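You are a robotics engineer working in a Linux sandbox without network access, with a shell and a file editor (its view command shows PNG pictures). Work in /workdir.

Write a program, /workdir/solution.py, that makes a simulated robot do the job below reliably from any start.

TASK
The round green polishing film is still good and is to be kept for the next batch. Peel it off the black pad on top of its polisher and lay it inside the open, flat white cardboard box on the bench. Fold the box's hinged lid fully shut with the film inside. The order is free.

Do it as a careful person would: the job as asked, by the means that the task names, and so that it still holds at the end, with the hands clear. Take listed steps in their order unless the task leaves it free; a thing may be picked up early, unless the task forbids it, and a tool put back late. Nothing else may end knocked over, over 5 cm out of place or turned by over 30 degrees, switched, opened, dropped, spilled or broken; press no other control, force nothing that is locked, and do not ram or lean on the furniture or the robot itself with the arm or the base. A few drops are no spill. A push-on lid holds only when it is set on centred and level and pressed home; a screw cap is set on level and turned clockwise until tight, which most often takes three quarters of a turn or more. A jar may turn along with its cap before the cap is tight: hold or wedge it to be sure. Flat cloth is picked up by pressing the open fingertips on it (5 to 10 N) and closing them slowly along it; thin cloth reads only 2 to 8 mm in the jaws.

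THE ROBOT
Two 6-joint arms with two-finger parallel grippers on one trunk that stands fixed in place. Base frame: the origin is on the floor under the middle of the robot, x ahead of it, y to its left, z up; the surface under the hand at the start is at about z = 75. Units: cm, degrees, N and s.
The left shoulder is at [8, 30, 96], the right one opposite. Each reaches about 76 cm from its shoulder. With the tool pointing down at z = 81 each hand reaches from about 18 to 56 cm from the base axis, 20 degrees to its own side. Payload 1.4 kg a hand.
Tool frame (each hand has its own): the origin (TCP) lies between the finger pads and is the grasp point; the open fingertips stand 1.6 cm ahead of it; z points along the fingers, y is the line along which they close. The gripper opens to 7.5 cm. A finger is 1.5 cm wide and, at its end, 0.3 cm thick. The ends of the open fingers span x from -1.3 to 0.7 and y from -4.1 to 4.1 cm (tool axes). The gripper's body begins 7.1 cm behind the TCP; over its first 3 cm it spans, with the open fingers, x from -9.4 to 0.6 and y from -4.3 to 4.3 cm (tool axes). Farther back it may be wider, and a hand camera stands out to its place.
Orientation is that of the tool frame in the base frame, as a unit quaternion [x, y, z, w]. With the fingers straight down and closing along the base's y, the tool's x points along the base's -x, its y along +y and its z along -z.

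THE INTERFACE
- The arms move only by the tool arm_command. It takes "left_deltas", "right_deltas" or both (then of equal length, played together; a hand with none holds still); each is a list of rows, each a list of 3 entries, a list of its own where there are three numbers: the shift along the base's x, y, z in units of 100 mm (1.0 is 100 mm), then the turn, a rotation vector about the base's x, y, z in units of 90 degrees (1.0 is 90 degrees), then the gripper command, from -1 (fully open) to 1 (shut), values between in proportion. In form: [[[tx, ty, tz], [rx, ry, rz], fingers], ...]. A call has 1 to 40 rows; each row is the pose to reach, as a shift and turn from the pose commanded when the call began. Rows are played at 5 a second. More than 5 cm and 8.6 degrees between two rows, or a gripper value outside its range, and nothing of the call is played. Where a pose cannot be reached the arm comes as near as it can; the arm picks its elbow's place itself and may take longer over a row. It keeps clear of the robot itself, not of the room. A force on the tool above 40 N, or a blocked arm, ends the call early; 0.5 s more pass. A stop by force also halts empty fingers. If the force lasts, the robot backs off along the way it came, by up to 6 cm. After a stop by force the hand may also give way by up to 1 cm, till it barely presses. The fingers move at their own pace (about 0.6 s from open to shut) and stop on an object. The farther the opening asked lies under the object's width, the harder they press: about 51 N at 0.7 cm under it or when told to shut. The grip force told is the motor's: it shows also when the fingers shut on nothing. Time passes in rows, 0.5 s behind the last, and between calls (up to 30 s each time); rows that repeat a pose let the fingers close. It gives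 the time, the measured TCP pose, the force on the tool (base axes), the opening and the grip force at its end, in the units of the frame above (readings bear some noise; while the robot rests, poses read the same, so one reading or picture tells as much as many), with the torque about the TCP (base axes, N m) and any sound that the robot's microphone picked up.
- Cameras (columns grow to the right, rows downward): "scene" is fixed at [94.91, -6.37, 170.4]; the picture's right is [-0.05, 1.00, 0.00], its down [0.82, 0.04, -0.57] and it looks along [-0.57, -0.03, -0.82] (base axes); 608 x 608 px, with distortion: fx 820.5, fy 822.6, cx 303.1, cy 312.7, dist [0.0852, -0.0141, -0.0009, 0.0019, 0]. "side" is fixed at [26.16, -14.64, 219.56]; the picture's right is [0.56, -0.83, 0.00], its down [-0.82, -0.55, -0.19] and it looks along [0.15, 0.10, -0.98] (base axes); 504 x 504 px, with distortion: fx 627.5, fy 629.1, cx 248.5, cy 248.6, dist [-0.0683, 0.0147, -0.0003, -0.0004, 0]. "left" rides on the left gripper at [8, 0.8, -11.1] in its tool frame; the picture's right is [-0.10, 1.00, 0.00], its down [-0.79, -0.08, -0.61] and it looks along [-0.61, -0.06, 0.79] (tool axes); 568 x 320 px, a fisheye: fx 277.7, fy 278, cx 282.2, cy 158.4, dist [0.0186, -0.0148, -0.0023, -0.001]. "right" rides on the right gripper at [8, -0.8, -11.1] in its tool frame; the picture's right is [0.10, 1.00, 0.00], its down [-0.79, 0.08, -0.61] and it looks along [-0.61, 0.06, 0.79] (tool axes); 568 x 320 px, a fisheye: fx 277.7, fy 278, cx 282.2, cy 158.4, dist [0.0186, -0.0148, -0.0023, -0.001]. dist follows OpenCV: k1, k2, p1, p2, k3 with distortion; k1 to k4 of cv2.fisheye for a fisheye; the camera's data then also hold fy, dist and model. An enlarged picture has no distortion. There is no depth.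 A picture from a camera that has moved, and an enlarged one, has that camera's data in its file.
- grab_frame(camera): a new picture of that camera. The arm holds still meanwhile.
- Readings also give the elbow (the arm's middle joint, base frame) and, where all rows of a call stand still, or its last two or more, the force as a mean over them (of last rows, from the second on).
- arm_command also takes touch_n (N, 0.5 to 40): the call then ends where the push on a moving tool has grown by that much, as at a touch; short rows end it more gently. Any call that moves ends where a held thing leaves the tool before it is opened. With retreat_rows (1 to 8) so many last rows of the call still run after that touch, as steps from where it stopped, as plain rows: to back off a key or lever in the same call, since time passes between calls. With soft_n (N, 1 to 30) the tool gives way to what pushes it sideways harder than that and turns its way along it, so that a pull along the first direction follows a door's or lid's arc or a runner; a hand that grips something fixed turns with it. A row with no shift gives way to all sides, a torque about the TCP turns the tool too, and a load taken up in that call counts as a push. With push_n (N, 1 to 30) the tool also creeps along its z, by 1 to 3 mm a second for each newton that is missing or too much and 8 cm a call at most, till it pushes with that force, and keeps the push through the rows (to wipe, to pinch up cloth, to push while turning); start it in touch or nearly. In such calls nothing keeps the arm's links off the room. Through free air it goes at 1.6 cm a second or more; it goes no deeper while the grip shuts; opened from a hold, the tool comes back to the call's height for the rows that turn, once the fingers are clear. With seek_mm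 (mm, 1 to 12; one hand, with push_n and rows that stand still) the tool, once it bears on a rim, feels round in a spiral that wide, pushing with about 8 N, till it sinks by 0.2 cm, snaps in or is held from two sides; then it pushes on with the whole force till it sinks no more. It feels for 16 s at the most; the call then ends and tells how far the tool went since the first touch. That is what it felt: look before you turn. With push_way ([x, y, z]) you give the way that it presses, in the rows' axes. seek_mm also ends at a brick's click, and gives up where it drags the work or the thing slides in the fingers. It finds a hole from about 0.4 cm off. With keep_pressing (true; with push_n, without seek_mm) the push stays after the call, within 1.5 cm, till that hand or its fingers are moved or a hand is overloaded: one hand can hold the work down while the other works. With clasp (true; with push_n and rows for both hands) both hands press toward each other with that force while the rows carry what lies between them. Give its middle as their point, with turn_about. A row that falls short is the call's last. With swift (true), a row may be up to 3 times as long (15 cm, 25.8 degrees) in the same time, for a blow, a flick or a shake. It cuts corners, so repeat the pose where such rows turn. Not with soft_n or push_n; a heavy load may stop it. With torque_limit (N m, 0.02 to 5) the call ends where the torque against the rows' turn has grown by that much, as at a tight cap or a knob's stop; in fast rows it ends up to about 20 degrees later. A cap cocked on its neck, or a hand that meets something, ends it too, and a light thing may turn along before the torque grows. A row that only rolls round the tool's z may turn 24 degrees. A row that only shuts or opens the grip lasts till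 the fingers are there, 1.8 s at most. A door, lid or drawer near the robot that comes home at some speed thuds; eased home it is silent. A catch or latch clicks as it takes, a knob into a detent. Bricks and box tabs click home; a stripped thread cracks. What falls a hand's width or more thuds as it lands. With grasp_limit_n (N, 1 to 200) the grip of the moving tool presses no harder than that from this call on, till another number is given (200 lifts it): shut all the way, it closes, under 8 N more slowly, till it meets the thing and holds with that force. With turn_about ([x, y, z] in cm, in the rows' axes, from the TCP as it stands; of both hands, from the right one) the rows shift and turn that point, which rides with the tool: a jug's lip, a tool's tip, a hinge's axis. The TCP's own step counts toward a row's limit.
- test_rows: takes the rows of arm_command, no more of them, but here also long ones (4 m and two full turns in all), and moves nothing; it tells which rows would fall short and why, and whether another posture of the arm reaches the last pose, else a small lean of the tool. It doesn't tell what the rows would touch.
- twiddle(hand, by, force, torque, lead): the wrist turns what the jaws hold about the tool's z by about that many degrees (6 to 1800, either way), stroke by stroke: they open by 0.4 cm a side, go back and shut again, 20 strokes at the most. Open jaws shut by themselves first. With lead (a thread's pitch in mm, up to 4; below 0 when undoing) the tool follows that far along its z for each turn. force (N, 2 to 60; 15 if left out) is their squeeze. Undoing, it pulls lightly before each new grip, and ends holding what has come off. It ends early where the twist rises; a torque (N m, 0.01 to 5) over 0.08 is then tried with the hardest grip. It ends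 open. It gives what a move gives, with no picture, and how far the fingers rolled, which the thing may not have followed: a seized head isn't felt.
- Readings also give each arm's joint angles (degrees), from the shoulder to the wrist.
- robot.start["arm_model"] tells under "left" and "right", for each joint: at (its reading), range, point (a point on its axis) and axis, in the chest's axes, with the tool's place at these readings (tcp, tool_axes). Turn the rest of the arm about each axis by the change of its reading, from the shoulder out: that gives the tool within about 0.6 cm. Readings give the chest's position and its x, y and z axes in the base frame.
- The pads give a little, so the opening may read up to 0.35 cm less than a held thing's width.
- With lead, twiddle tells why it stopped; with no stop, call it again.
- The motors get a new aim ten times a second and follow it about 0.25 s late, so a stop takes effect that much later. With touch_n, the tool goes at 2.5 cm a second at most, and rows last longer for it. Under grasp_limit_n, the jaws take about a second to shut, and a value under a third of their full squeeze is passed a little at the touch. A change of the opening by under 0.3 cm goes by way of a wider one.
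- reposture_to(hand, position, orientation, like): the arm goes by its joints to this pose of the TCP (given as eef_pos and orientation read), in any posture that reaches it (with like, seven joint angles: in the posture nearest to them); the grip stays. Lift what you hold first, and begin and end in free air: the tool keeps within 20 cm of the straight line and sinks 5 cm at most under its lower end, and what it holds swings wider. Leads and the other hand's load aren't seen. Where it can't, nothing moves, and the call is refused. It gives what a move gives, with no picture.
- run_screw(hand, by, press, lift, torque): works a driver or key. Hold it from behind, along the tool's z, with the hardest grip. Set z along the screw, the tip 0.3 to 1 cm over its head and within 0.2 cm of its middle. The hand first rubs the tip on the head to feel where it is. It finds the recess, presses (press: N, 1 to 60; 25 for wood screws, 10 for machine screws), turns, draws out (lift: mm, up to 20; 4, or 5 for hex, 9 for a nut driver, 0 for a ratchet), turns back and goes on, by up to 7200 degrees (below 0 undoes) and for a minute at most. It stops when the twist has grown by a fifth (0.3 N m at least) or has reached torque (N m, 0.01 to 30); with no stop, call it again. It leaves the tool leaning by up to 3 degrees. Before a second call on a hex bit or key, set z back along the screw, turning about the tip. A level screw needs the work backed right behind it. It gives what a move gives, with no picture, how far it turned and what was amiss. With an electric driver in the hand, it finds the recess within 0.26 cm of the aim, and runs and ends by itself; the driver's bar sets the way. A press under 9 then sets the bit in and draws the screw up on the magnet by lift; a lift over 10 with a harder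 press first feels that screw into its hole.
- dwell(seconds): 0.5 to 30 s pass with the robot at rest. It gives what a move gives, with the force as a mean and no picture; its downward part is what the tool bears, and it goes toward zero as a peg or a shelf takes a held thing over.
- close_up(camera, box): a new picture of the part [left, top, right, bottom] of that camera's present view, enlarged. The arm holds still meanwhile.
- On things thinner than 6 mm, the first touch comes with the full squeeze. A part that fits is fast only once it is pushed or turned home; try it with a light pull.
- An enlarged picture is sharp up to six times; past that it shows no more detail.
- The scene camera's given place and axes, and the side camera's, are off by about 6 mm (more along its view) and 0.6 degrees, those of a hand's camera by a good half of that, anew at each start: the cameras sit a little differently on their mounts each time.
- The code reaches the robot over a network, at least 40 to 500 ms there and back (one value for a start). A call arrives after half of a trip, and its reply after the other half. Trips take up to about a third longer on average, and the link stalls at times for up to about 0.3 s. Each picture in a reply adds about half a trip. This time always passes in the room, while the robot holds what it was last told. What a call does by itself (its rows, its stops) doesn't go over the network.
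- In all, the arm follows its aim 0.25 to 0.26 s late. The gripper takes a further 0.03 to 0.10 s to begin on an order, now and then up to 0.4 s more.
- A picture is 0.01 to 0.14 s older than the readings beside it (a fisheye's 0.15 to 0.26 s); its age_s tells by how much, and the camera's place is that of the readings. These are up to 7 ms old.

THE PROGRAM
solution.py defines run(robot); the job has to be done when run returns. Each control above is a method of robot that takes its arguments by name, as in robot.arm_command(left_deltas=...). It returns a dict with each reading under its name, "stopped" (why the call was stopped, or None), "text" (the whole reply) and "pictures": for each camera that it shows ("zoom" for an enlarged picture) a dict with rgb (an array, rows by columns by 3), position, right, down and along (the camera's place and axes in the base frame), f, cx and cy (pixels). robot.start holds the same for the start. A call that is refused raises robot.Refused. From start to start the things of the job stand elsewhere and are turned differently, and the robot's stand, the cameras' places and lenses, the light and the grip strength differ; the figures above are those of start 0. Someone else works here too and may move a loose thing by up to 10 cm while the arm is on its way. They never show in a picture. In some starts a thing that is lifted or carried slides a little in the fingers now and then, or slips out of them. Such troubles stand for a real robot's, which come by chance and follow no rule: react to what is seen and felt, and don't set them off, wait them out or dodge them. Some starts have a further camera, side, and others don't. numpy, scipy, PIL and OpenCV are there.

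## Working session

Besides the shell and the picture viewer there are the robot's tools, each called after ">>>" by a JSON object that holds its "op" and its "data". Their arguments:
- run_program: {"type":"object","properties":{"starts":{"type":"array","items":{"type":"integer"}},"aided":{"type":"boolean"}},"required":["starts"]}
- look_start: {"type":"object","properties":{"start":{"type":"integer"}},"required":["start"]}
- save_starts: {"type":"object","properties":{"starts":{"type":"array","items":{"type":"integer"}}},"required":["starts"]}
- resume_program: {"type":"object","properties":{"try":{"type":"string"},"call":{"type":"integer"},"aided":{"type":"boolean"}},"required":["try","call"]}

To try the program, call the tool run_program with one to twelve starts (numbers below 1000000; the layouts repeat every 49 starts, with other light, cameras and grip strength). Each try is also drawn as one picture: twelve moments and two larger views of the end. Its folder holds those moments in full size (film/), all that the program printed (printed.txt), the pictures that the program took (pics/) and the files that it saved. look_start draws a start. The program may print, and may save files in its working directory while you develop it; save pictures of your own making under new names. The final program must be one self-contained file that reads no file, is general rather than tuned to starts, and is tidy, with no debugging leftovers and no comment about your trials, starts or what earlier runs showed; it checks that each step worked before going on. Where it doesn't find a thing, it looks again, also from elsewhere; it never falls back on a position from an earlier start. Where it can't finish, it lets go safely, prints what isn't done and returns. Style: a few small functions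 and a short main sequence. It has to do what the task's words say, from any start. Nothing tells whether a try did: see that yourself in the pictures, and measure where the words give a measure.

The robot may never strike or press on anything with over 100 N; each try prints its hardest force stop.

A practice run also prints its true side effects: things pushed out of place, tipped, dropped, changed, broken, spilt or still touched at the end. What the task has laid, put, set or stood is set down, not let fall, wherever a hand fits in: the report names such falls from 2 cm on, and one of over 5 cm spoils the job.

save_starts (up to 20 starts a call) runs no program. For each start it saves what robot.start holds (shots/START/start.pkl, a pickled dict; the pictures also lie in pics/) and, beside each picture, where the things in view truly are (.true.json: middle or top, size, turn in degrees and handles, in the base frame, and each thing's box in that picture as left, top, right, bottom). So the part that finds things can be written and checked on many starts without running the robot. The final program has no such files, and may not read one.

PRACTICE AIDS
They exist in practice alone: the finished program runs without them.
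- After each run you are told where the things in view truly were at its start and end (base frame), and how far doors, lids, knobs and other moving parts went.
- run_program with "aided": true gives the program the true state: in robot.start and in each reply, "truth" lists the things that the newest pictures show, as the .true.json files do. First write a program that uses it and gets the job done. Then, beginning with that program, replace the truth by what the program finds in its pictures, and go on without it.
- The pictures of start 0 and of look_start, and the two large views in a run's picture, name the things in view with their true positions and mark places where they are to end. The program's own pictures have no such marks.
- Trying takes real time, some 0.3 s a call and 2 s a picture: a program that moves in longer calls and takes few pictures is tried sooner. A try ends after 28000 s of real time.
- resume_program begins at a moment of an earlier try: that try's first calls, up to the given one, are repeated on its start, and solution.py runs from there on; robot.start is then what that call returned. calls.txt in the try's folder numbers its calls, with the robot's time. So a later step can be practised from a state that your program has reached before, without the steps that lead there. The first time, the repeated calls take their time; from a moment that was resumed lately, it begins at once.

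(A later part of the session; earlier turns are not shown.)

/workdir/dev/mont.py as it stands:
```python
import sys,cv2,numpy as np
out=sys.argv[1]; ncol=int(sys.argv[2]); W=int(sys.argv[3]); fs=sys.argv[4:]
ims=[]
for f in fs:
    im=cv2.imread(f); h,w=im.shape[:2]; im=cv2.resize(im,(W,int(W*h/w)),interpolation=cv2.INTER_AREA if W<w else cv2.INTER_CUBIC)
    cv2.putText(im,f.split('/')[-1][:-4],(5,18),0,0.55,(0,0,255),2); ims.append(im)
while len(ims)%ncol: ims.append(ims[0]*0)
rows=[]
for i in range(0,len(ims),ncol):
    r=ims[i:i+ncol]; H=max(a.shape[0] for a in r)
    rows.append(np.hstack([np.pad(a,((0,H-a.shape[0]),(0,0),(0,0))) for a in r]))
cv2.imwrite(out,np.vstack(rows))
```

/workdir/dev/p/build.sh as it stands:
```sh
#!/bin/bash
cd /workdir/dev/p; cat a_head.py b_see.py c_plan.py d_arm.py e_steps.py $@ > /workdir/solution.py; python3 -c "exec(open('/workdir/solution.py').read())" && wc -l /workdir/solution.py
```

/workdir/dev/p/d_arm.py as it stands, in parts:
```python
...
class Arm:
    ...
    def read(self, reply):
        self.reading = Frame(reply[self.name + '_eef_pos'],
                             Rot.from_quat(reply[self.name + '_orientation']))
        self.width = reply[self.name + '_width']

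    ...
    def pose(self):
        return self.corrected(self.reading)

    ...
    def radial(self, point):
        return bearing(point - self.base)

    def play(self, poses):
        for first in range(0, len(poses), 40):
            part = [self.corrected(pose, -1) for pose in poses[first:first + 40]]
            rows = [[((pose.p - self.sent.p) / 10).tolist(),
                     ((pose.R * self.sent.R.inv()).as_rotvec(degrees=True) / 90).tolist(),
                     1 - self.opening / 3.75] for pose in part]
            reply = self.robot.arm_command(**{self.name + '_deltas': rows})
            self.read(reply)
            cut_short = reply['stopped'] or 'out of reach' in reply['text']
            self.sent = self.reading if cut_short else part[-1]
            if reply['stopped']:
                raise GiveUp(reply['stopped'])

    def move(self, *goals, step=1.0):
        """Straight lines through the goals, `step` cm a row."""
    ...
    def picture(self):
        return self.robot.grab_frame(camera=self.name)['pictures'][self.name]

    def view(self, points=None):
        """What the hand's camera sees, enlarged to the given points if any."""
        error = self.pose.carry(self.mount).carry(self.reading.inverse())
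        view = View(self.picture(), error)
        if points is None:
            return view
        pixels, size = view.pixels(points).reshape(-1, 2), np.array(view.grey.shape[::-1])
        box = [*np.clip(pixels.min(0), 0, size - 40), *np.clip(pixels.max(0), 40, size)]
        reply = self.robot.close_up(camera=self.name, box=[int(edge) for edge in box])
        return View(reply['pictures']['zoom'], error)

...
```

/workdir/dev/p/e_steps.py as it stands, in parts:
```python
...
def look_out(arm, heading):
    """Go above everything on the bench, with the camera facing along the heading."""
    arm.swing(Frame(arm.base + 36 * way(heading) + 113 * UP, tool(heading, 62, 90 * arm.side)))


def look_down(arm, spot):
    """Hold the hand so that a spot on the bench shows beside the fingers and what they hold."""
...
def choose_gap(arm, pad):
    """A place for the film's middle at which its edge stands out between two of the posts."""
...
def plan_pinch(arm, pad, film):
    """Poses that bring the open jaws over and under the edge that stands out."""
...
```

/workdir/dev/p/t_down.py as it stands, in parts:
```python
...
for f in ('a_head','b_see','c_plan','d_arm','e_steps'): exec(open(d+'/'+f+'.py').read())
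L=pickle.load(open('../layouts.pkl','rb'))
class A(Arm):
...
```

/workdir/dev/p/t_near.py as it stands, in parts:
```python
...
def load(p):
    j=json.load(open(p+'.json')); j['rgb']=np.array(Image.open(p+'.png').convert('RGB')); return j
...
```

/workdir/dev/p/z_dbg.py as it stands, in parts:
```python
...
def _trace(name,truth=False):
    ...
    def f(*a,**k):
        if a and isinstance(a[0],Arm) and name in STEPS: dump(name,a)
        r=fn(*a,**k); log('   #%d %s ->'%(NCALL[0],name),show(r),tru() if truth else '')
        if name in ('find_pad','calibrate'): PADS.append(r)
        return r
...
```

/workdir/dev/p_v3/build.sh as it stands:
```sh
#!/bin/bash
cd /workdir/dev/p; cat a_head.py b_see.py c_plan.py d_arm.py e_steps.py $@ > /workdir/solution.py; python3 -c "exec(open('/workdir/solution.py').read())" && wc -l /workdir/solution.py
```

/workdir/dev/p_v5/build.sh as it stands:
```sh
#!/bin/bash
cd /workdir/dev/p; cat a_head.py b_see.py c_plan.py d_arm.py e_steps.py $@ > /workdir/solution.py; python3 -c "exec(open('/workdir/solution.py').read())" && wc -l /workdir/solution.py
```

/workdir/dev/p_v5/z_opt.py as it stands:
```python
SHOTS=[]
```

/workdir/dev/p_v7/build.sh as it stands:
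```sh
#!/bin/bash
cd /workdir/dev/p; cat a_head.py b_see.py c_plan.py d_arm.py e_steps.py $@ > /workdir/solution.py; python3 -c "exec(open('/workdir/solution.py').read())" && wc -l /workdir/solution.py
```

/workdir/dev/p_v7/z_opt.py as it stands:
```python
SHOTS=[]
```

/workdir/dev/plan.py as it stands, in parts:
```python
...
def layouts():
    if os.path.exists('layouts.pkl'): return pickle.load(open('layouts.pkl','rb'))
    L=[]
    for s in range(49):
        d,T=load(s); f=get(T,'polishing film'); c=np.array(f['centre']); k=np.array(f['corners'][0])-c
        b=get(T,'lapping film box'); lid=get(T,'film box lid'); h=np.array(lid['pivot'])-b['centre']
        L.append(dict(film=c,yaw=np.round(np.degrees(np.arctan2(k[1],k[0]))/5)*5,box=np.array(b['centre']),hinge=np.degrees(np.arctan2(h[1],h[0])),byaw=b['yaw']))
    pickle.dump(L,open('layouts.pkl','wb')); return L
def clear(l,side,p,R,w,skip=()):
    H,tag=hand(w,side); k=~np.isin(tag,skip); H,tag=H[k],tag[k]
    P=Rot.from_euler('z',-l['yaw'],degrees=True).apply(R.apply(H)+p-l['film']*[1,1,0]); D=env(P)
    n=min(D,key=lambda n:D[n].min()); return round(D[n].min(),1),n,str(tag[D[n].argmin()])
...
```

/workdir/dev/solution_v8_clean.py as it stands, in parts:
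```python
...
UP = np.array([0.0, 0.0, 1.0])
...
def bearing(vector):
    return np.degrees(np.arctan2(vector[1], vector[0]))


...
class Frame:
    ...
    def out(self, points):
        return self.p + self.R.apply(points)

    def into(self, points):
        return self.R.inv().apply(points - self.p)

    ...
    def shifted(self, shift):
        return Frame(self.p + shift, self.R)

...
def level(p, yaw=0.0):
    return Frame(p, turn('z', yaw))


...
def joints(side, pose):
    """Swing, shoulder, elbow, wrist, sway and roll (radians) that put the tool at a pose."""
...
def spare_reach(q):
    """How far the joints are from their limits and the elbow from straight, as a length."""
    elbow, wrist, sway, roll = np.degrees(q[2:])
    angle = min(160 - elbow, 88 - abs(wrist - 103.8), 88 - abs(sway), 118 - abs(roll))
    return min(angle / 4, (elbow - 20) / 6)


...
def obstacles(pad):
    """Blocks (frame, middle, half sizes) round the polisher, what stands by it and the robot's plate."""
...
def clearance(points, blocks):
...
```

>>> {"op": "run_program", "data": {"starts": [6046,5463,5439,5436]}}

```text
start 6046: the program ran to its end; ended at 136 s after 62 calls; force stops 0; side effects: film green is still touched; picture: runs/079_start6046/film.png
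truly, at the start (base frame, cm): polishing film middle [74.1, -27.4, 101.9]; lapping film box middle [58.7, -1.4, 75.7], turned 33.0 degrees; film box lid middle [52.6, 7.8, 82.3], turned to 125.0 degrees (shut 0.0, open 125.0); waste water tub middle [37.1, -35.0, 80.0], turned -135.0 degrees; mains switch middle [55.6, -20.6, 78.5], turned to 12.0 degrees (shut -12.0, open 12.0); start key middle [59.0, -20.1, 87.0], slid to -0.0 (shut 0.0, open 0.1); clear key middle [60.6, -18.5, 87.0], slid to -0.0 (shut 0.0, open 0.1); bottle cap middle [39.2, -54.1, 90.2], turned -115.0 degrees; water bottle middle [39.2, -54.1, 82.8], turned -115.0 degrees; front right clamp lever middle [59.4, -28.1, 104.3], turned to 0.0 degrees (shut 0.0, open 115.0); jog key middle [62.2, -17.0, 87.0], slid to -0.0 (shut 0.0, open 0.1); lint-free wipe middle [53.8, -47.1, 75.1]; down key middle [63.8, -15.4, 87.0], slid to -0.0 (shut 0.0, open 0.1); up key middle [65.4, -13.8, 87.0], slid to -0.0 (shut 0.0, open 0.1); mode key middle [67.0, -12.3, 87.0], slid to -0.0 (shut 0.0, open 0.1); second fibre polisher middle [71.7, -25.3, 91.2], turned -136.0 degrees
truly, at the end (base frame, cm): polishing film middle [59.2, -1.9, 84.6]; lapping film box middle [58.7, -1.4, 75.7], turned 33.0 degrees; film box lid middle [52.6, 7.8, 82.3], turned to 125.0 degrees (shut 0.0, open 125.0); up key middle [65.4, -13.8, 87.0], slid to -0.0 (shut 0.0, open 0.1); mode key middle [67.0, -12.3, 87.0], slid to -0.0 (shut 0.0, open 0.1); down key middle [63.8, -15.4, 87.0], slid to -0.0 (shut 0.0, open 0.1); jog key middle [62.2, -17.0, 87.0], slid to -0.0 (shut 0.0, open 0.1); clear key middle [60.6, -18.5, 87.0], slid to -0.0 (shut 0.0, open 0.1); start key middle [59.0, -20.1, 87.0], slid to -0.0 (shut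 0.0, open 0.1); bottle cap middle [76.4, -3.3, 90.2], turned -115.0 degrees; mains switch middle [55.6, -20.6, 78.5], turned to 12.0 degrees (shut -12.0, open 12.0); water bottle middle [76.4, -3.3, 82.8], turned -115.0 degrees; front left clamp lever middle [74.3, -12.6, 104.3], turned to 0.0 degrees (shut 0.0, open 115.0); second fibre polisher middle [71.7, -25.3, 91.2], turned -136.0 degrees; front right clamp lever middle [59.4, -28.1, 104.3], turned to 0.0 degrees (shut 0.0, open 115.0); platen crank middle [73.4, -27.1, 100.0], turned to -0.0 degrees (shut 0.0, open 360.0)
truly, parts that move: film box lid turns from 0 (shut) to 125 (open) degrees: 125 at the start, 125 to 125 on the way, 125 at the end; mains switch turns from -12 (shut) to 12 (open) degrees: 12 at the start, 12 to 12 on the way, 12 at the end; start key slides from 0 (shut) to 1 (open) mm: -0 at the start, -0 to -0 on the way, -0 at the end; clear key slides from 0 (shut) to 1 (open) mm: -0 at the start, -0 to -0 on the way, -0 at the end; front right clamp lever turns from 0 (shut) to 115 (open) degrees: 0 at the start, 0 to 0 on the way, 0 at the end; jog key slides from 0 (shut) to 1 (open) mm: -0 at the start, -0 to -0 on the way, -0 at the end; down key slides from 0 (shut) to 1 (open) mm: -0 at the start, -0 to -0 on the way, -0 at the end; up key slides from 0 (shut) to 1 (open) mm: -0 at the start, -0 to -0 on the way, -0 at the end
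mode 1
Not done: the film is not in the box and the lid is not shut (the film slipped out of the fingers).

start 5463: the program ran to its end; ended at 336 s after 159 calls; force stops 0; side effects: none; picture: runs/079_start5463/film.png
truly, at the start (base frame, cm): polishing film middle [76.9, 17.6, 101.9]; lapping film box middle [53.5, -1.3, 75.7], turned -167.0 degrees; film box lid middle [55.9, -12.1, 82.3], turned to 125.0 degrees (shut 0.0, open 125.0); bottle cap middle [52.8, 19.8, 90.2], turned -25.0 degrees; masking tape roll middle [47.4, 29.5, 76.0], turned -15.0 degrees; water bottle middle [52.8, 19.8, 82.8], turned -25.0 degrees; rubber polishing pad middle [60.2, 38.5, 81.5], turned -48.0 degrees; rubber polishing pad middle [60.5, 38.1, 81.5], turned -48.0 degrees; rubber polishing pad middle [60.9, 37.7, 81.5], turned -48.0 degrees; rubber polishing pad middle [61.3, 37.3, 81.5], turned -48.0 degrees; rubber polishing pad middle [61.7, 36.9, 81.5], turned -48.0 degrees; start key middle [34.8, 36.4, 87.0], slid to -0.0 (shut 0.0, open 0.1); mains switch middle [35.4, 33.1, 78.5], turned to 12.0 degrees (shut -12.0, open 12.0); clear plastic tub middle [63.6, 34.6, 78.7], turned -48.0 degrees; clear key middle [33.2, 38.0, 87.0], slid to -0.0 (shut 0.0, open 0.1); clear plastic bag middle [67.5, 30.6, 82.4]
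truly, at the end (base frame, cm): polishing film middle [53.3, -1.1, 75.4]; lapping film box middle [53.4, -1.3, 75.7], turned -167.0 degrees; film box lid middle [53.4, -1.2, 76.5], turned to -0.0 degrees (shut 0.0, open 125.0); front right clamp lever middle [40.5, 36.9, 104.3], turned to 112.0 degrees (shut 0.0, open 115.0); jog key middle [31.6, 39.6, 87.0], slid to -0.0 (shut 0.0, open 0.1); clear key middle [33.2, 38.0, 87.0], slid to -0.0 (shut 0.0, open 0.1); down key middle [30.1, 41.2, 87.0], slid to -0.0 (shut 0.0, open 0.1); start key middle [34.8, 36.4, 87.0], slid to -0.0 (shut 0.0, open 0.1); up key middle [28.5, 42.8, 87.0], slid to -0.0 (shut 0.0, open 0.1); mode key middle [26.9, 44.4, 87.0], slid to -0.0 (shut 0.0, open 0.1); polishing film middle [41.9, 51.7, 101.9]; rubber polishing pad middle [41.9, 51.7, 101.6], turned -45.0 degrees; platen middle [41.9, 51.7, 100.8], turned to 0.0 degrees (shut 0.0, open 360.0); mains switch middle [35.4, 33.1, 78.5], turned to 12.0 degrees (shut -12.0, open 12.0); short-tailed cable coil middle [17.7, 28.0, 76.1], turned -45.0 degrees; first fibre polisher middle [39.9, 49.2, 91.2], turned -45.0 degrees
truly, parts that move: film box lid turns from 0 (shut) to 125 (open) degrees: 125 at the start, -0 to 125 on the way, -0 at the end; start key slides from 0 (shut) to 1 (open) mm: -0 at the start, -0 to -0 on the way, -0 at the end; mains switch turns from -12 (shut) to 12 (open) degrees: 12 at the start, 12 to 12 on the way, 12 at the end; clear key slides from 0 (shut) to 1 (open) mm: -0 at the start, -0 to -0 on the way, -0 at the end; front right clamp lever turns from 0 (shut) to 115 (open) degrees: 112 at the start, 0 to 112 on the way, 112 at the end; jog key slides from 0 (shut) to 1 (open) mm: -0 at the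 start, -0 to -0 on the way, -0 at the end; down key slides from 0 (shut) to 1 (open) mm: -0 at the start, -0 to -0 on the way, -0 at the end; up key slides from 0 (shut) to 1 (open) mm: -0 at the start, -0 to -0 on the way, -0 at the end
mode 0
forced: hidden; last [53.3 -1.8 74.9] -76 seen now 
Done: the film lies in the box and the lid is shut.

start 5439: the program ran to its end; ended at 213 s after 99 calls; force stops 0; side effects: none; picture: runs/079_start5439/film.png
truly, at the start (base frame, cm): polishing film middle [71.8, -6.9, 101.9]; lapping film box middle [44.7, -15.1, 75.7], turned -11.0 degrees; film box lid middle [46.7, -4.2, 82.3], turned to 125.0 degrees (shut 0.0, open 125.0); waste water tub middle [51.0, -38.5, 80.0], turned -90.0 degrees; start key middle [55.4, 36.2, 87.0], slid to -0.0 (shut 0.0, open 0.1); mains switch middle [53.4, 33.4, 78.5], turned to 12.0 degrees (shut -12.0, open 12.0); clear key middle [55.4, 38.4, 87.0], slid to -0.0 (shut 0.0, open 0.1); short-tailed cable coil middle [37.4, 42.3, 76.1], turned -90.0 degrees; down key middle [55.4, 42.9, 87.0], slid to -0.0 (shut 0.0, open 0.1); up key middle [55.4, 45.1, 87.0], slid to -0.0 (shut 0.0, open 0.1); mains switch middle [53.9, -15.2, 78.5], turned to 12.0 degrees (shut -12.0, open 12.0); mode key middle [55.4, 47.4, 87.0], slid to -0.0 (shut 0.0, open 0.1); start key middle [55.9, -12.5, 87.0], slid to -0.0 (shut 0.0, open 0.1); bottle cap middle [56.3, 11.7, 90.2], turned -70.0 degrees; masking tape roll middle [59.4, 22.3, 76.0], turned -60.0 degrees; front right clamp lever middle [59.7, 32.4, 104.3], turned to 112.0 degrees (shut 0.0, open 115.0)
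truly, at the end (base frame, cm): polishing film middle [45.2, -15.0, 75.5]; lapping film box middle [44.8, -15.3, 75.7], turned -10.0 degrees; film box lid middle [44.8, -15.4, 76.5], turned to -0.0 degrees (shut 0.0, open 125.0); front left clamp lever middle [61.4, 3.6, 104.3], turned to 0.0 degrees (shut 0.0, open 115.0); bottle cap middle [56.3, 11.7, 90.2], turned -70.0 degrees; front right clamp lever middle [61.9, -17.9, 104.3], turned to 0.0 degrees (shut 0.0, open 115.0); mode key middle [56.1, -1.3, 87.0], slid to -0.0 (shut 0.0, open 0.1); up key middle [56.0, -3.5, 87.0], slid to -0.0 (shut 0.0, open 0.1); down key middle [56.0, -5.8, 87.0], slid to -0.0 (shut 0.0, open 0.1); jog key middle [56.0, -8.0, 87.0], slid to -0.0 (shut 0.0, open 0.1); clear key middle [55.9, -10.3, 87.0], slid to -0.0 (shut 0.0, open 0.1); start key middle [55.9, -12.5, 87.0], slid to -0.0 (shut 0.0, open 0.1); rubber polishing pad middle [71.8, -6.9, 101.6], turned -90.0 degrees; platen middle [71.8, -6.9, 100.8], turned to -0.0 degrees (shut 0.0, open 360.0); water bottle middle [56.3, 11.7, 82.8], turned -70.0 degrees; front right clamp lever middle [59.7, 32.4, 104.3], turned to 112.0 degrees (shut 0.0, open 115.0)
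truly, parts that move: film box lid turns from 0 (shut) to 125 (open) degrees: 125 at the start, -0 to 125 on the way, -0 at the end; start key slides from 0 (shut) to 1 (open) mm: -0 at the start, -0 to -0 on the way, -0 at the end; mains switch turns from -12 (shut) to 12 (open) degrees: 12 at the start, 12 to 12 on the way, 12 at the end; clear key slides from 0 (shut) to 1 (open) mm: -0 at the start, -0 to -0 on the way, -0 at the end; down key slides from 0 (shut) to 1 (open) mm: -0 at the start, -0 to -0 on the way, -0 at the end; up key slides from 0 (shut) to 1 (open) mm: -0 at the start, -0 to -0 on the way, -0 at the end; mains switch turns from -12 (shut) to 12 (open) degrees: 12 at the start, 12 to 12 on the way, 12 at the end; mode key slides from 0 (shut) to 1 (open) mm: -0 at the start, -0 to -0 on the way, -0 at the end
mode 0
forced: hidden; last [ 45.7 -14.7  75.2] 79 seen now 
Done: the film lies in the box and the lid is shut.

start 5436: the program ran to its end; ended at 345 s after 162 calls; force stops 0; side effects: none; picture: runs/079_start5436/film.png
truly, at the start (base frame, cm): polishing film middle [76.9, 31.7, 101.9]; lapping film box middle [59.3, 8.9, 75.7], turned 125.0 degrees; film box lid middle [50.1, 2.6, 82.3], turned to 125.0 degrees (shut 0.0, open 125.0); bottle cap middle [52.8, 33.9, 90.2], turned -25.0 degrees; water bottle middle [52.8, 33.9, 82.8], turned -25.0 degrees; masking tape roll middle [47.4, 43.6, 76.0], turned -15.0 degrees; mains switch middle [35.4, 47.2, 78.5], turned to 12.0 degrees (shut -12.0, open 12.0); start key middle [34.8, 50.6, 87.0], slid to -0.0 (shut 0.0, open 0.1); mode key middle [61.8, 24.6, 87.0], slid to -0.0 (shut 0.0, open 0.1); clear key middle [33.2, 52.2, 87.0], slid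 to -0.0 (shut 0.0, open 0.1); up key middle [63.3, 23.0, 87.0], slid to -0.0 (shut 0.0, open 0.1); jog key middle [31.6, 53.8, 87.0], slid to -0.0 (shut 0.0, open 0.1); down key middle [64.9, 21.4, 87.0], slid to -0.0 (shut 0.0, open 0.1); front right clamp lever middle [40.5, 51.0, 104.3], turned to 112.0 degrees (shut 0.0, open 115.0); front left clamp lever middle [62.1, 31.8, 104.3], turned to 0.0 degrees (shut 0.0, open 115.0); down key middle [30.1, 55.3, 87.0], slid to -0.0 (shut 0.0, open 0.1)
truly, at the end (base frame, cm): polishing film middle [59.4, 8.9, 75.4]; lapping film box middle [59.2, 9.0, 75.7], turned 125.0 degrees; film box lid middle [59.3, 9.0, 76.5], turned to -0.0 degrees (shut 0.0, open 125.0); front left clamp lever middle [62.1, 31.8, 104.3], turned to 0.0 degrees (shut 0.0, open 115.0); bottle cap middle [52.8, 33.9, 90.2], turned -25.0 degrees; mode key middle [61.8, 24.6, 87.0], slid to -0.0 (shut 0.0, open 0.1); up key middle [63.3, 23.0, 87.0], slid to -0.0 (shut 0.0, open 0.1); down key middle [64.9, 21.4, 87.0], slid to -0.0 (shut 0.0, open 0.1); front right clamp lever middle [77.6, 17.0, 104.3], turned to 0.0 degrees (shut 0.0, open 115.0); jog key middle [66.5, 19.8, 87.0], slid to -0.0 (shut 0.0, open 0.1); rubber polishing pad middle [76.8, 31.7, 101.6], turned -45.0 degrees; clear key middle [68.0, 18.2, 87.0], slid to -0.0 (shut 0.0, open 0.1); platen middle [76.9, 31.7, 100.8], turned to -0.0 degrees (shut 0.0, open 360.0); start key middle [69.6, 16.6, 87.0], slid to -0.0 (shut 0.0, open 0.1); front right clamp lever middle [40.5, 51.0, 104.3], turned to 112.0 degrees (shut 0.0, open 115.0); water bottle middle [52.8, 33.9, 82.8], turned -25.0 degrees
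truly, parts that move: film box lid turns from 0 (shut) to 125 (open) degrees: 125 at the start, -0 to 125 on the way, -0 at the end; mains switch turns from -12 (shut) to 12 (open) degrees: 12 at the start, 12 to 12 on the way, 12 at the end; start key slides from 0 (shut) to 1 (open) mm: -0 at the start, -0 to -0 on the way, -0 at the end; mode key slides from 0 (shut) to 1 (open) mm: -0 at the start, -0 to -0 on the way, -0 at the end; clear key slides from 0 (shut) to 1 (open) mm: -0 at the start, -0 to -0 on the way, -0 at the end; up key slides from 0 (shut) to 1 (open) mm: -0 at the start, -0 to -0 on the way, -0 at the end; jog key slides from 0 (shut) to 1 (open) mm: -0 at the start, -0 to -0 on the way, -0 at the end; down key slides from 0 (shut) to 1 (open) mm: -0 at the start, -0 to -0 on the way, -0 at the end
mode 0
forced: hidden; last [59.2  8.  74.8] -147 seen now 
forced: hidden; last [59.1  8.2 74.8] -145 seen now 
Done: the film lies in the box and the lid is shut.
```

```bash
cd /workdir; sed -n 1,50p dev/p/z_dbg.py | grep -n "width" ; grep -m3 -n " w " runs/076_start5409/log.txt | cut -c1-220; cd runs/079_start6046/pics; ls *.png | tail -8 | tr '\n' ' '; python3 /workdir/dev/mont.py /workdir/dev/m.png 2 480 $(ls *_right.png | tail -2)
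```

```text
5:np.set_printoptions(precision=2,suppress=True,linewidth=200)
42:        log('#%d %s:%d%s'%(NCALL[0],fr.function,fr.lineno,'+'*(fr is not st[0])),s.name[0],'t',o['t'],'cmd',poses[-1].p,'lag',s.pose.p-poses[-1].p,'dR',(s.pose.R*poses[-1].R.inv()).as_rotvec(degrees=True).round(1),'w',s.width,'F',np.array(o[s.name+'_wrist_force']),'cl %.1f el %.0f'%(cl,el))
2:#1 withdraw:517 l t 1.9 cmd [38.32 30.05 93.44] lag [ 0.07 -0.02 -0.19] dR [-0.1  0.4 -0. ] w 7.5 F [4.6 0.1 0.6] cl 9.0 el 81
3:#2 withdraw:519 l t 4.5 cmd [ 24.  22. 102.] lag [ 0.15 -0.09  0.04] dR [-0.5  0.1  0.2] w 0.0 F [1.6 0.7 0.7] cl 9.0 el 89
4:#3 rest:512 l t 8.2 cmd [ 23.93  31.57 105.  ] lag [-0.    0.02  0.11] dR [0.2 0.3 0.2] w 0.0 F [ 1.7 -0.9  1.7] cl 9.0 el 97
050_zoom.png 053_right.png 054_zoom.png 056_right.png 057_zoom.png 071_right.png 072_right.png 074_zoom.png 
```

View /workdir/dev/m.png

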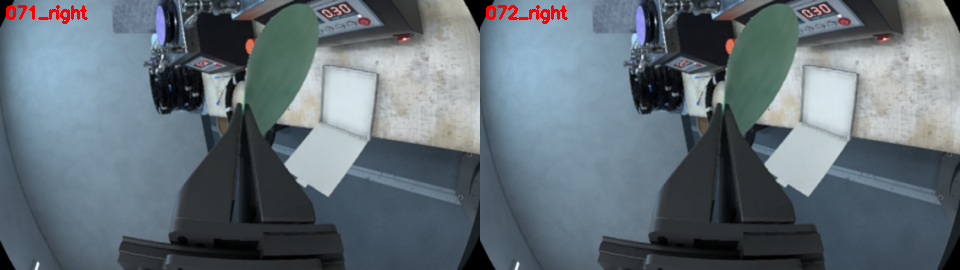

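```bash
cd /workdir; cat > dev/widths.py <<'E'
import glob,re,numpy as np,os,collections
H=[];E=[];rows=[]
for f in sorted(glob.glob('runs/*/log.txt')):
    if not ('030'<=f[5:8]): continue
    h=[];e=[]
    for line in open(f):
        m=re.match(r'#\d+ (\w+):\d+.* w (\S+) F',line)
        if not m: continue
        w=float(m[2])
        if m[1]=='lay_film': h.append(w)
        if m[1] in('slide_film','look_at_pad','fold_lid') and w<1: e.append(w)
    if h: rows.append((np.mean(h),np.min(h),np.max(e) if e else 0,np.mean(e) if e else 0,f[5:-8])); H+=h
    E+=e
print('held',sorted(collections.Counter(np.round(H,2).tolist()).items()))
print('empty',sorted(collections.Counter(np.round(E,2).tolist()).items()))
for r in sorted(rows)[:8]: print(np.round(r[:4],3),r[4])
print(len(rows),np.percentile([r[0] for r in rows],[5,25,50,75,95]))
E
python3 dev/widths.py
```

```text
held [(0.09, 10), (0.11, 58), (0.12, 81), (0.13, 298), (0.14, 451), (0.15, 277), (0.16, 177), (0.17, 153), (0.18, 28)]
empty [(0.0, 2317), (0.01, 601), (0.02, 421), (0.03, 95), (0.04, 55)]
[0.09 0.09 0.01 0.01] 031_start51
[0.11 0.11 0.   0.  ] 031_start58
[0.11 0.11 0.   0.  ] 076_start5365
[0.11 0.11 0.   0.  ] 063_start3008
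[0.11 0.11 0.   0.  ] 071_start5079
[0.12 0.12 0.   0.  ] 075_start5218
[0.12 0.12 0.02 0.02] 047_start181
[0.12 0.12 0.   0.  ] 031_start52
116 [0.12 0.13 0.14 0.15 0.17]
```

```bash
cd /workdir/dev/p; sed -i "s/if name in ('find_pad','calibrate'): PADS.append(r)/if name in ('find_pad','calibrate'): PADS.append(r[0] if isinstance(r,tuple) else r)/" z_dbg.py; ./build.sh z_dbg.py z_opt.py
```

```text
1052 /workdir/solution.py
```

>>> {"op": "run_program", "data": {"starts": [6046], "aided": true}}

```text
start 6046: the program ran to its end; ended at 255 s after 107 calls; force stops 0; side effects: none; picture: runs/080_start6046/film.png
truly, at the start (base frame, cm): polishing film middle [74.1, -27.4, 101.9]; lapping film box middle [58.7, -1.4, 75.7], turned 33.0 degrees; film box lid middle [52.6, 7.8, 82.3], turned to 125.0 degrees (shut 0.0, open 125.0); waste water tub middle [37.1, -35.0, 80.0], turned -135.0 degrees; mains switch middle [55.6, -20.6, 78.5], turned to 12.0 degrees (shut -12.0, open 12.0); start key middle [59.0, -20.1, 87.0], slid to -0.0 (shut 0.0, open 0.1); clear key middle [60.6, -18.5, 87.0], slid to -0.0 (shut 0.0, open 0.1); bottle cap middle [39.2, -54.1, 90.2], turned -115.0 degrees; water bottle middle [39.2, -54.1, 82.8], turned -115.0 degrees; front right clamp lever middle [59.4, -28.1, 104.3], turned to 0.0 degrees (shut 0.0, open 115.0); jog key middle [62.2, -17.0, 87.0], slid to -0.0 (shut 0.0, open 0.1); lint-free wipe middle [53.8, -47.1, 75.1]; down key middle [63.8, -15.4, 87.0], slid to -0.0 (shut 0.0, open 0.1); up key middle [65.4, -13.8, 87.0], slid to -0.0 (shut 0.0, open 0.1); mode key middle [67.0, -12.3, 87.0], slid to -0.0 (shut 0.0, open 0.1); second fibre polisher middle [71.7, -25.3, 91.2], turned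 -136.0 degrees
truly, at the end (base frame, cm): polishing film middle [59.0, -1.3, 75.4]; lapping film box middle [58.7, -1.5, 75.7], turned 33.0 degrees; film box lid middle [58.7, -1.6, 76.5], turned to -0.0 degrees (shut 0.0, open 125.0); waste water tub middle [37.1, -35.0, 80.0], turned -135.0 degrees; bottle cap middle [39.2, -54.1, 90.2], turned -115.0 degrees; front right clamp lever middle [59.4, -28.1, 104.3], turned to 0.0 degrees (shut 0.0, open 115.0); water bottle middle [39.2, -54.1, 82.8], turned -115.0 degrees; front left clamp lever middle [74.3, -12.6, 104.3], turned to 0.0 degrees (shut 0.0, open 115.0); bottle cap middle [76.4, -3.3, 90.2], turned -115.0 degrees; start key middle [59.0, -20.1, 87.0], slid to -0.0 (shut 0.0, open 0.1); mode key middle [67.0, -12.3, 87.0], slid to -0.0 (shut 0.0, open 0.1); up key middle [65.4, -13.8, 87.0], slid to -0.0 (shut 0.0, open 0.1); down key middle [63.8, -15.4, 87.0], slid to -0.0 (shut 0.0, open 0.1); mains switch middle [55.6, -20.6, 78.5], turned to 12.0 degrees (shut -12.0, open 12.0); clear key middle [60.6, -18.5, 87.0], slid to -0.0 (shut 0.0, open 0.1); jog key middle [62.2, -17.0, 87.0], slid to -0.0 (shut 0.0, open 0.1)
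truly, parts that move: film box lid turns from 0 (shut) to 125 (open) degrees: 125 at the start, -0 to 125 on the way, -0 at the end; mains switch turns from -12 (shut) to 12 (open) degrees: 12 at the start, 12 to 12 on the way, 12 at the end; start key slides from 0 (shut) to 1 (open) mm: -0 at the start, -0 to -0 on the way, -0 at the end; clear key slides from 0 (shut) to 1 (open) mm: -0 at the start, -0 to -0 on the way, -0 at the end; front right clamp lever turns from 0 (shut) to 115 (open) degrees: 0 at the start, 0 to 0 on the way, 0 at the end; jog key slides from 0 (shut) to 1 (open) mm: -0 at the start, -0 to -0 on the way, -0 at the end; down key slides from 0 (shut) to 1 (open) mm: -0 at the start, -0 to -0 on the way, -0 at the end; up key slides from 0 (shut) to 1 (open) mm: -0 at the start, -0 to -0 on the way, -0 at the end
Done: the film lies in the box and the lid is shut.
```

```bash
cd /workdir; grep -E "peel_film|approach|lay_film|look_out|look_down|sight_film|slide_film ->" runs/080_start6046/log.txt | sed -E 's/ dR \[[^]]*\]//; s/ F \[.*//; s/ \| .*box/ box/' | cut -c1-200 | sed -n 5,34p; cd runs; python3 - <<'E'
import cv2,glob,numpy as np
ims=[]
for r in ('078_start6046','079_start6046','080_start6046','076_start5409'):
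    f=sorted(glob.glob(r+'/pics/*_right.png'))
    for x in f[6:]:
        im=cv2.imread(x); p=im[95:125,290:310].astype(int)
        if (p[...,1]-(p[...,0]+p[...,2])/2).mean()>15 and im[:,:,1].mean()>0 and int(x.split('/')[-1][:3])>60: ims.append(cv2.resize(im[:230,190:400],None,fx=1.4,fy=1.4)); print(x); break
cv2.imwrite('/workdir/dev/m.png',np.hstack(ims))
E
```

```text
   #20 sight_film -> <[ 74.17 -28.01 102.06] yaw 0.1 tilt [-0.   0.2]> TRUE film [74.1, -27.4, 101.9] top 101.9 box [58.7, -1.4, 75.7] yaw 33.0 tilt 0 hinge 124 lid 125.0
   #24 sight_film -> <[ 74.29 -27.7  101.93] yaw -0.2 tilt [-0.  -0.1]> TRUE film [74.1, -27.4, 101.9] top 101.9 box [58.7, -1.4, 75.7] yaw 33.0 tilt 0 hinge 124 lid 125.0
   #38 sight_film -> <[ 71.45 -29.91 101.91] yaw 0.4 tilt [-0.4 -0.5]> TRUE film [71.3, -29.8, 101.9] top 101.9 box [58.7, -1.4, 75.7] yaw 33.0 tilt 0 hinge 124 lid 125.0
   #38 slide_film -> <[ 71.45 -29.91 101.91] yaw 0.4 tilt [-0.4 -0.5]> TRUE film [71.3, -29.8, 101.9] top 101.9 box [58.7, -1.4, 75.7] yaw 33.0 tilt 0 hinge 124 lid 125.0
#39 approach_film:732 r t 90.9 cmd [ 59.71 -38.29 112.55] lag [-0.1   0.2   0.19] w 0.04
   #41 sight_film -> <[ 71.34 -29.91 101.63] yaw -0.2 tilt [-0.7 -0.2]> TRUE film [71.3, -29.8, 101.9] top 101.9 box [58.7, -1.4, 75.7] yaw 33.0 tilt 0 hinge 124 lid 125.0
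#42 approach_film:734 r t 94.0 cmd [ 62.56 -36.25 106.55] lag [-0.27  0.05  0.77] w 0.04
   #44 sight_film -> <[ 71.37 -29.61 101.62] yaw 0.4 tilt [-0.8 -0.3]> TRUE film [71.3, -29.8, 101.9] top 101.9 box [58.7, -1.4, 75.7] yaw 33.0 tilt 0 hinge 124 lid 125.0
#45 peel_film:747+ r t 97.7 cmd [ 63.7  -35.08 102.27] lag [-0.16 -0.14  0.87] w 2.22
#46 peel_film:747+ r t 98.8 cmd [ 63.86 -34.94 101.39] lag [-0.19 -0.17  0.87] w 2.22
#47 peel_film:748+ r t 100.7 cmd [ 66.14 -33.34 102.27] lag [-0.32 -0.12  0.36] w 2.22
#48 peel_film:748+ r t 101.6 cmd [ 66.46 -33.22 101.91] lag [-0.3  -0.18  0.41] w 2.22
#49 peel_film:750 r t 103.5 cmd [ 66.46 -33.22 101.91] lag [-0.25 -0.18  0.38] w 0.13
#50 peel_film:752 r t 106.0 cmd [ 66.46 -33.22 105.91] lag [-0.11 -0.12 -0.19] w 0.13
#51 peel_film:753 r t 108.9 cmd [ 59.71 -38.29 112.55] lag [ 0.46 -0.03 -1.19] w 0.13
   #51 peel_film -> [0.12 1.37 6.28] TRUE film [64.1, -35.2, 107.8] top 111.5 box [58.7, -1.4, 75.7] yaw 33.0 tilt 0 hinge 124 lid 125.0
#53 look_out:530 r t 120.3 cmd [ 41.98 -28.87 113.  ] lag [ 0.07 -0.04 -0.03] w 0.13
#54 look_down:538 r t 123.5 cmd [ 49.12 -17.11 112.62] lag [-0.1  -0.32 -0.39] w 0.13
#58 lay_film:792 r t 130.8 cmd [56.51 -2.8  92.61] lag [-0.07 -0.35  0.42] w 0.13
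#59 lay_film:794+ r t 134.2 cmd [56.51 -2.8  86.61] lag [ 0.21 -0.09  0.92] w 0.13
#60 lay_film:794+ r t 135.4 cmd [56.3  -2.71 85.7 ] lag [ 0.16 -0.08  0.57] w 0.13
#61 lay_film:794+ r t 136.2 cmd [56.36 -2.72 86.04] lag [ 0.08 -0.09  0.24] w 0.13
#62 lay_film:794+ r t 137.1 cmd [56.43 -2.71 86.37] lag [ 0.01 -0.15 -0.  ] w 0.13
#65 lay_film:794+ r t 139.7 cmd [55.   -3.23 84.65] lag [ 0.04 -0.2  -0.58] w 0.13
#66 lay_film:794+ r t 140.8 cmd [54.96 -3.03 85.24] lag [-0.   -0.33 -0.64] w 0.13
#69 lay_film:794+ r t 144.3 cmd [54.86 -3.29 80.93] lag [0.27 0.1  0.82] w 0.13
#70 lay_film:794+ r t 145.4 cmd [54.6  -3.39 80.11] lag [0.18 0.03 0.57] w 0.13
#71 lay_film:794+ r t 146.3 cmd [54.69 -3.32 80.36] lag [ 0.09 -0.05  0.31] w 0.13
#72 lay_film:794+ r t 147.2 cmd [54.78 -3.24 80.62] lag [ 0.08 -0.12  0.16] w 0.13
#75 lay_film:794+ r t 150.0 cmd [54.03 -3.7  78.1 ] lag [0.27 0.12 0.8 ] w 0.13
078_start6046/pics/081_right.png
079_start6046/pics/071_right.png
080_start6046/pics/071_right.png
076_start5409/pics/081_right.png
```

View /workdir/dev/m.png

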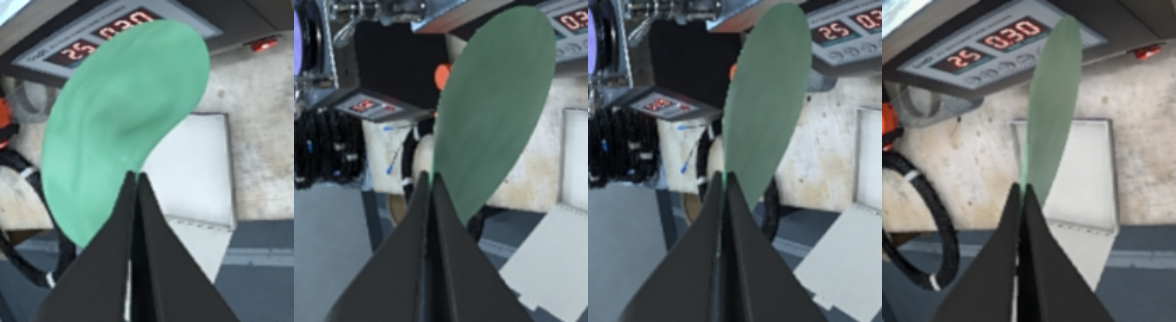

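```bash
cd /workdir; sed -n 44,62p runs/079_start6046/calls.txt | tr '\n' ';' | sed 's/arm_command/A/g; s/grab_frame/G/g; s/close_up/Z/g'; echo; python3 - <<'E'
import glob,re
n=0
for f in sorted(glob.glob('runs/*/log.txt')):
    if f[5:8]<'030': continue
    h=[];on=False
    for line in open(f):
        if 'peel_film ->' in line: on=True; h=[last]
        m=re.match(r'#(\d+) (\w+):\d+.* w (\S+) F',line)
        if not m: continue
        last=(m[2],float(m[3]))
        if on and last[1]>1: break
        if on and last[1]!=h[-1][1]: h.append(last)
    n+=on
    if len(h)>1: print(f[5:-8],h)
print(n)
E
cat > solution.py <<'E'
def run(robot):
    s=robot.start; print(s['t'],s['right_width'],s['right_grasp_force'])
    for _ in range(3):
        r=robot.dwell(seconds=1); print(r['right_width'],r['right_grasp_force'])
E
```

```text
44 92.2 s Z;45 95.2 s A;46 96.3 s A;47 98.2 s A;48 99.0 s A;49 100.9 s A;50 103.3 s A;51 106.2 s A;52 114.9 s A;53 117.5 s A;54 120.6 s A;55 120.8 s G;56 121.9 s G;57 122.3 s Z;58 127.5 s A;59 130.7 s A;60 131.8 s A;61 133.6 s A;62 135.5 s A;
031_start51 [('peel_film', 0.1), ('lay_film', 0.09)]
031_start84 [('peel_film', 0.14), ('lay_film', 0.15)]
031_start93 [('peel_film', 0.15), ('look_out', 0.13)]
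032_start102 [('peel_film', 0.16), ('look_out', 0.14), ('look_down', 0.16)]
032_start118 [('peel_film', 0.18), ('look_down', 0.17)]
038_start137 [('peel_film', 0.15), ('look_out', 0.13)]
040_start114 [('peel_film', 0.16), ('look_out', 0.14)]
046_start177 [('peel_film', 0.13), ('lay_film', 0.14)]
047_start171 [('peel_film', 0.14), ('look_out', 0.15)]
047_start181 [('peel_film', 0.12), ('look_out', 0.18), ('look_down', 0.12)]
048_start2033 [('peel_film', 0.16), ('look_out', 0.12)]
062_start2025 [('peel_film', 0.16), ('look_out', 0.14)]
063_start3028 [('peel_film', 0.11), ('look_down', 0.13)]
065_start4018 [('peel_film', 0.17), ('run', 0.01), ('run', 0.17)]
065_start4026 [('peel_film', 0.11), ('run', 0.0), ('run', 0.11)]
071_start5047 [('peel_film', 0.13), ('lay_film', 0.12)]
071_start5071 [('peel_film', 0.16), ('look_out', 0.14)]
072_start5161 [('peel_film', 0.15), ('look_out', 0.16)]
072_start5169 [('peel_film', 0.14), ('look_out', 0.0)]
073_start5169 [('peel_film', 0.16), ('look_out', 0.13)]
075_start5316 [('peel_film', 0.13), ('look_out', 0.15)]
076_start5351 [('peel_film', 0.12), ('look_out', 0.15)]
076_start5357 [('peel_film', 0.17), ('look_out', 0.13)]
076_start5365 [('peel_film', 0.15), ('look_down', 0.11)]
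076_start5414 [('peel_film', 0.16), ('look_out', 0.13)]
121
```

>>> {"op": "resume_program", "data": {"try": "runs/079_start6046", "call": 53}}

```text
start 6046: the program ran to its end; ended at 121 s after 3 calls; force stops 0; side effects: film green is still touched; picture: runs/081_start6046/film.png
truly, at the start (base frame, cm): polishing film middle [74.1, -27.4, 101.9]; lapping film box middle [58.7, -1.4, 75.7], turned 33.0 degrees; film box lid middle [52.6, 7.8, 82.3], turned to 125.0 degrees (shut 0.0, open 125.0); waste water tub middle [37.1, -35.0, 80.0], turned -135.0 degrees; mains switch middle [55.6, -20.6, 78.5], turned to 12.0 degrees (shut -12.0, open 12.0); start key middle [59.0, -20.1, 87.0], slid to -0.0 (shut 0.0, open 0.1); clear key middle [60.6, -18.5, 87.0], slid to -0.0 (shut 0.0, open 0.1); bottle cap middle [39.2, -54.1, 90.2], turned -115.0 degrees; water bottle middle [39.2, -54.1, 82.8], turned -115.0 degrees; front right clamp lever middle [59.4, -28.1, 104.3], turned to 0.0 degrees (shut 0.0, open 115.0); jog key middle [62.2, -17.0, 87.0], slid to -0.0 (shut 0.0, open 0.1); lint-free wipe middle [53.8, -47.1, 75.1]; down key middle [63.8, -15.4, 87.0], slid to -0.0 (shut 0.0, open 0.1); up key middle [65.4, -13.8, 87.0], slid to -0.0 (shut 0.0, open 0.1); mode key middle [67.0, -12.3, 87.0], slid to -0.0 (shut 0.0, open 0.1); second fibre polisher middle [71.7, -25.3, 91.2], turned -136.0 degrees
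truly, at the end (base frame, cm): polishing film middle [48.0, -28.7, 110.7]; lapping film box middle [58.7, -1.4, 75.7], turned 33.0 degrees; film box lid middle [52.6, 7.8, 82.3], turned to 125.0 degrees (shut 0.0, open 125.0); front right clamp lever middle [59.4, -28.1, 104.3], turned to -0.0 degrees (shut 0.0, open 115.0); start key middle [59.0, -20.1, 87.0], slid to -0.0 (shut 0.0, open 0.1); clear key middle [60.6, -18.5, 87.0], slid to -0.0 (shut 0.0, open 0.1); back right clamp lever middle [72.1, -41.2, 104.3], turned to 0.0 degrees (shut 0.0, open 115.0); platen crank middle [73.4, -27.1, 100.0], turned to -0.0 degrees (shut 0.0, open 360.0); rubber polishing pad middle [74.1, -27.4, 101.6], turned -135.0 degrees; platen middle [74.1, -27.4, 100.8], turned to 0.0 degrees (shut 0.0, open 360.0); waste water tub middle [37.1, -35.0, 80.0], turned -135.0 degrees; jog key middle [62.2, -17.0, 87.0], slid to -0.0 (shut 0.0, open 0.1); down key middle [63.8, -15.4, 87.0], slid to -0.0 (shut 0.0, open 0.1); front left clamp lever middle [74.3, -12.6, 104.3], turned to 0.0 degrees (shut 0.0, open 115.0); mains switch middle [55.6, -20.6, 78.5], turned to 12.0 degrees (shut -12.0, open 12.0); up key middle [65.4, -13.8, 87.0], slid to -0.0 (shut 0.0, open 0.1)
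truly, parts that move: film box lid turns from 0 (shut) to 125 (open) degrees: 125 at the start, 125 to 125 on the way, 125 at the end; mains switch turns from -12 (shut) to 12 (open) degrees: 12 at the start, 12 to 12 on the way, 12 at the end; start key slides from 0 (shut) to 1 (open) mm: -0 at the start, -0 to -0 on the way, -0 at the end; clear key slides from 0 (shut) to 1 (open) mm: -0 at the start, -0 to -0 on the way, -0 at the end; front right clamp lever turns from 0 (shut) to 115 (open) degrees: 0 at the start, 0 to 0 on the way, -0 at the end; jog key slides from 0 (shut) to 1 (open) mm: -0 at the start, -0 to -0 on the way, -0 at the end; down key slides from 0 (shut) to 1 (open) mm: -0 at the start, -0 to -0 on the way, -0 at the end; up key slides from 0 (shut) to 1 (open) mm: -0 at the start, -0 to -0 on the way, -0 at the end
116.4 0.11 58.0
0.11 57.6
0.11 57.8
0.11 57.9
```

```bash
cd /workdir/dev/p; ./build.sh >/dev/null; cat > t_sweep.py <<'E'
import pickle,sys
for f in ('a_head','b_see','c_plan','d_arm','e_steps'): exec(open(f+'.py').read())
L=pickle.load(open('../layouts.pkl','rb'))
class A(Arm):
    def __init__(s,side): s.side=side; s.base=np.array([6.,30*side,0]); s.offsets=np.zeros(6); s.sent=None; s.path=[]
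    def play(s,poses): s.path=poses; s.sent=poses[-1]
g=np.array([(x,0,z) for x in np.arange(-6,6.1,.75) for z in np.arange(-6,6.1,.75) if np.hypot(x,z)<6.4])+[0,0,6.4]
def film_pts(pose):
    p=pose.out(g)-np.outer((g[:,2]/12.8)**2*5+(g[:,0]/6.35)**2*.8,UP); p[:,2]=np.maximum(p[:,2],101.9); return p
def posts(pad): return obstacles(pad)[8:]
def rep(a,pad): return '%4.1f/%3.1f'%(clearance(np.vstack([film_pts(p) for p in a.path]),posts(pad)),min(spare_reach(joints(a.side,p)) for p in a.path))
seen=set()
for k,l in (L.items() if isinstance(L,dict) else enumerate(L)):
    key=(*np.round(l['film'][:2]),round(l['yaw']/5))
    if key in seen: continue
    seen.add(key)
    pad=level(l['film'],l['yaw']); a=A(1 if pad.p[1]>0 else -1); box=np.r_[l['box'][:2],76.4]
    goal=choose_gap(a,pad); film=level(pad.p+.85*(goal-pad.p)); clear,near,before,pinch=plan_pinch(a,pad,film)
    sk=(pinch.R.as_euler('ZYZ',degrees=True)[0]-pad.yaw+45)%90-45
    s='%2d gap%4.0f sk%3.0f'%(k,bearing(pad.into(goal))%360,sk)
    a.sent=pinch; a.move(pinch.shifted(4*UP)); s+=' | old '+rep(a,pad); a.move(clear); s+=' '+rep(a,pad); look_out(a,a.radial(pad.p)); s+=' '+rep(a,pad); look_down(a,box); s+=' '+rep(a,pad)
    a.sent=pinch; a.move(pinch.shifted(4*UP)); a.move(clear.shifted(8*UP)); s+=' | new '+rep(a,pad); look_out(a,a.radial(pad.p)); s+=' '+rep(a,pad)
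    print(s)
E
python3 t_sweep.py
```

```text
 0 gap 180 sk 15 | old  1.7/8.1  0.7/8.1  0.1/8.3  1.8/8.4 | new  1.9/8.1  2.2/8.3
 1 gap 180 sk-15 | old  1.5/8.3  0.2/8.3 -0.9/8.4  1.3/8.4 | new  1.9/8.3  0.2/8.4
 5 gap 180 sk-15 | old  1.5/8.4  0.2/8.5 -0.3/8.4  4.5/8.3 | new  1.9/7.1  2.1/7.4
 7 gap 180 sk-15 | old  1.5/9.1  0.2/9.2 -1.2/8.4 -0.7/8.4 | new  1.9/9.2 -1.2/8.4
 9 gap 180 sk 15 | old  1.7/7.9  0.7/7.9 -0.0/8.1  1.4/8.4 | new  1.9/7.9  0.3/8.1
10 gap  90 sk 15 | old  1.0/9.2  0.9/7.7 -1.3/8.1 -0.9/8.4 | new  1.0/3.2 -1.1/3.5
15 gap 180 sk 15 | old  1.7/8.2  0.7/8.5 -0.0/8.4  2.1/8.4 | new  1.9/6.7  2.3/7.1
16 gap  90 sk 15 | old  1.0/2.1  0.9/2.4 -1.4/3.9  1.3/8.2 | new  1.0/-3.3 -1.3/-3.0
17 gap 180 sk 15 | old  1.7/8.4  0.7/8.4 -0.7/8.4  1.8/8.4 | new  1.9/8.4  0.2/8.4
19 gap 270 sk-15 | old  1.2/3.9  0.9/4.1 -1.4/4.8 -0.7/8.0 | new  1.2/-3.3 -1.3/-3.0
21 gap 180 sk 15 | old  1.7/8.9  0.7/8.9 -0.8/8.4  2.4/8.3 | new  1.9/8.4  0.4/8.4
22 gap 180 sk 15 | old  1.7/9.4  0.7/9.5 -1.0/8.4 -1.2/8.4 | new  1.9/9.4 -1.0/8.4
23 gap 180 sk-15 | old  1.5/8.7  0.2/8.8 -0.9/8.4  2.0/8.4 | new  1.9/8.8  0.0/8.4
24 gap  90 sk 15 | old  1.0/3.7  0.9/4.0 -1.2/5.7  0.9/8.1 | new  1.0/-1.1 -1.1/-0.8
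32 gap 180 sk-15 | old  1.5/7.5  0.2/7.5  0.3/7.7  3.2/8.4 | new  1.9/7.5  2.1/7.7
44 gap 180 sk 15 | old  1.7/7.1  0.7/7.1  0.5/7.2  3.7/8.4 | new  1.9/7.1  2.6/7.2
46 gap  90 sk 30 | old  1.1/4.9  0.2/5.2 -1.3/6.9  1.1/8.1 | new  1.2/1.7 -1.2/2.0
48 gap 180 sk 15 | old  1.7/8.7  0.7/8.8 -1.0/8.4 -0.8/8.5 | new  1.9/8.8 -1.0/8.4
```

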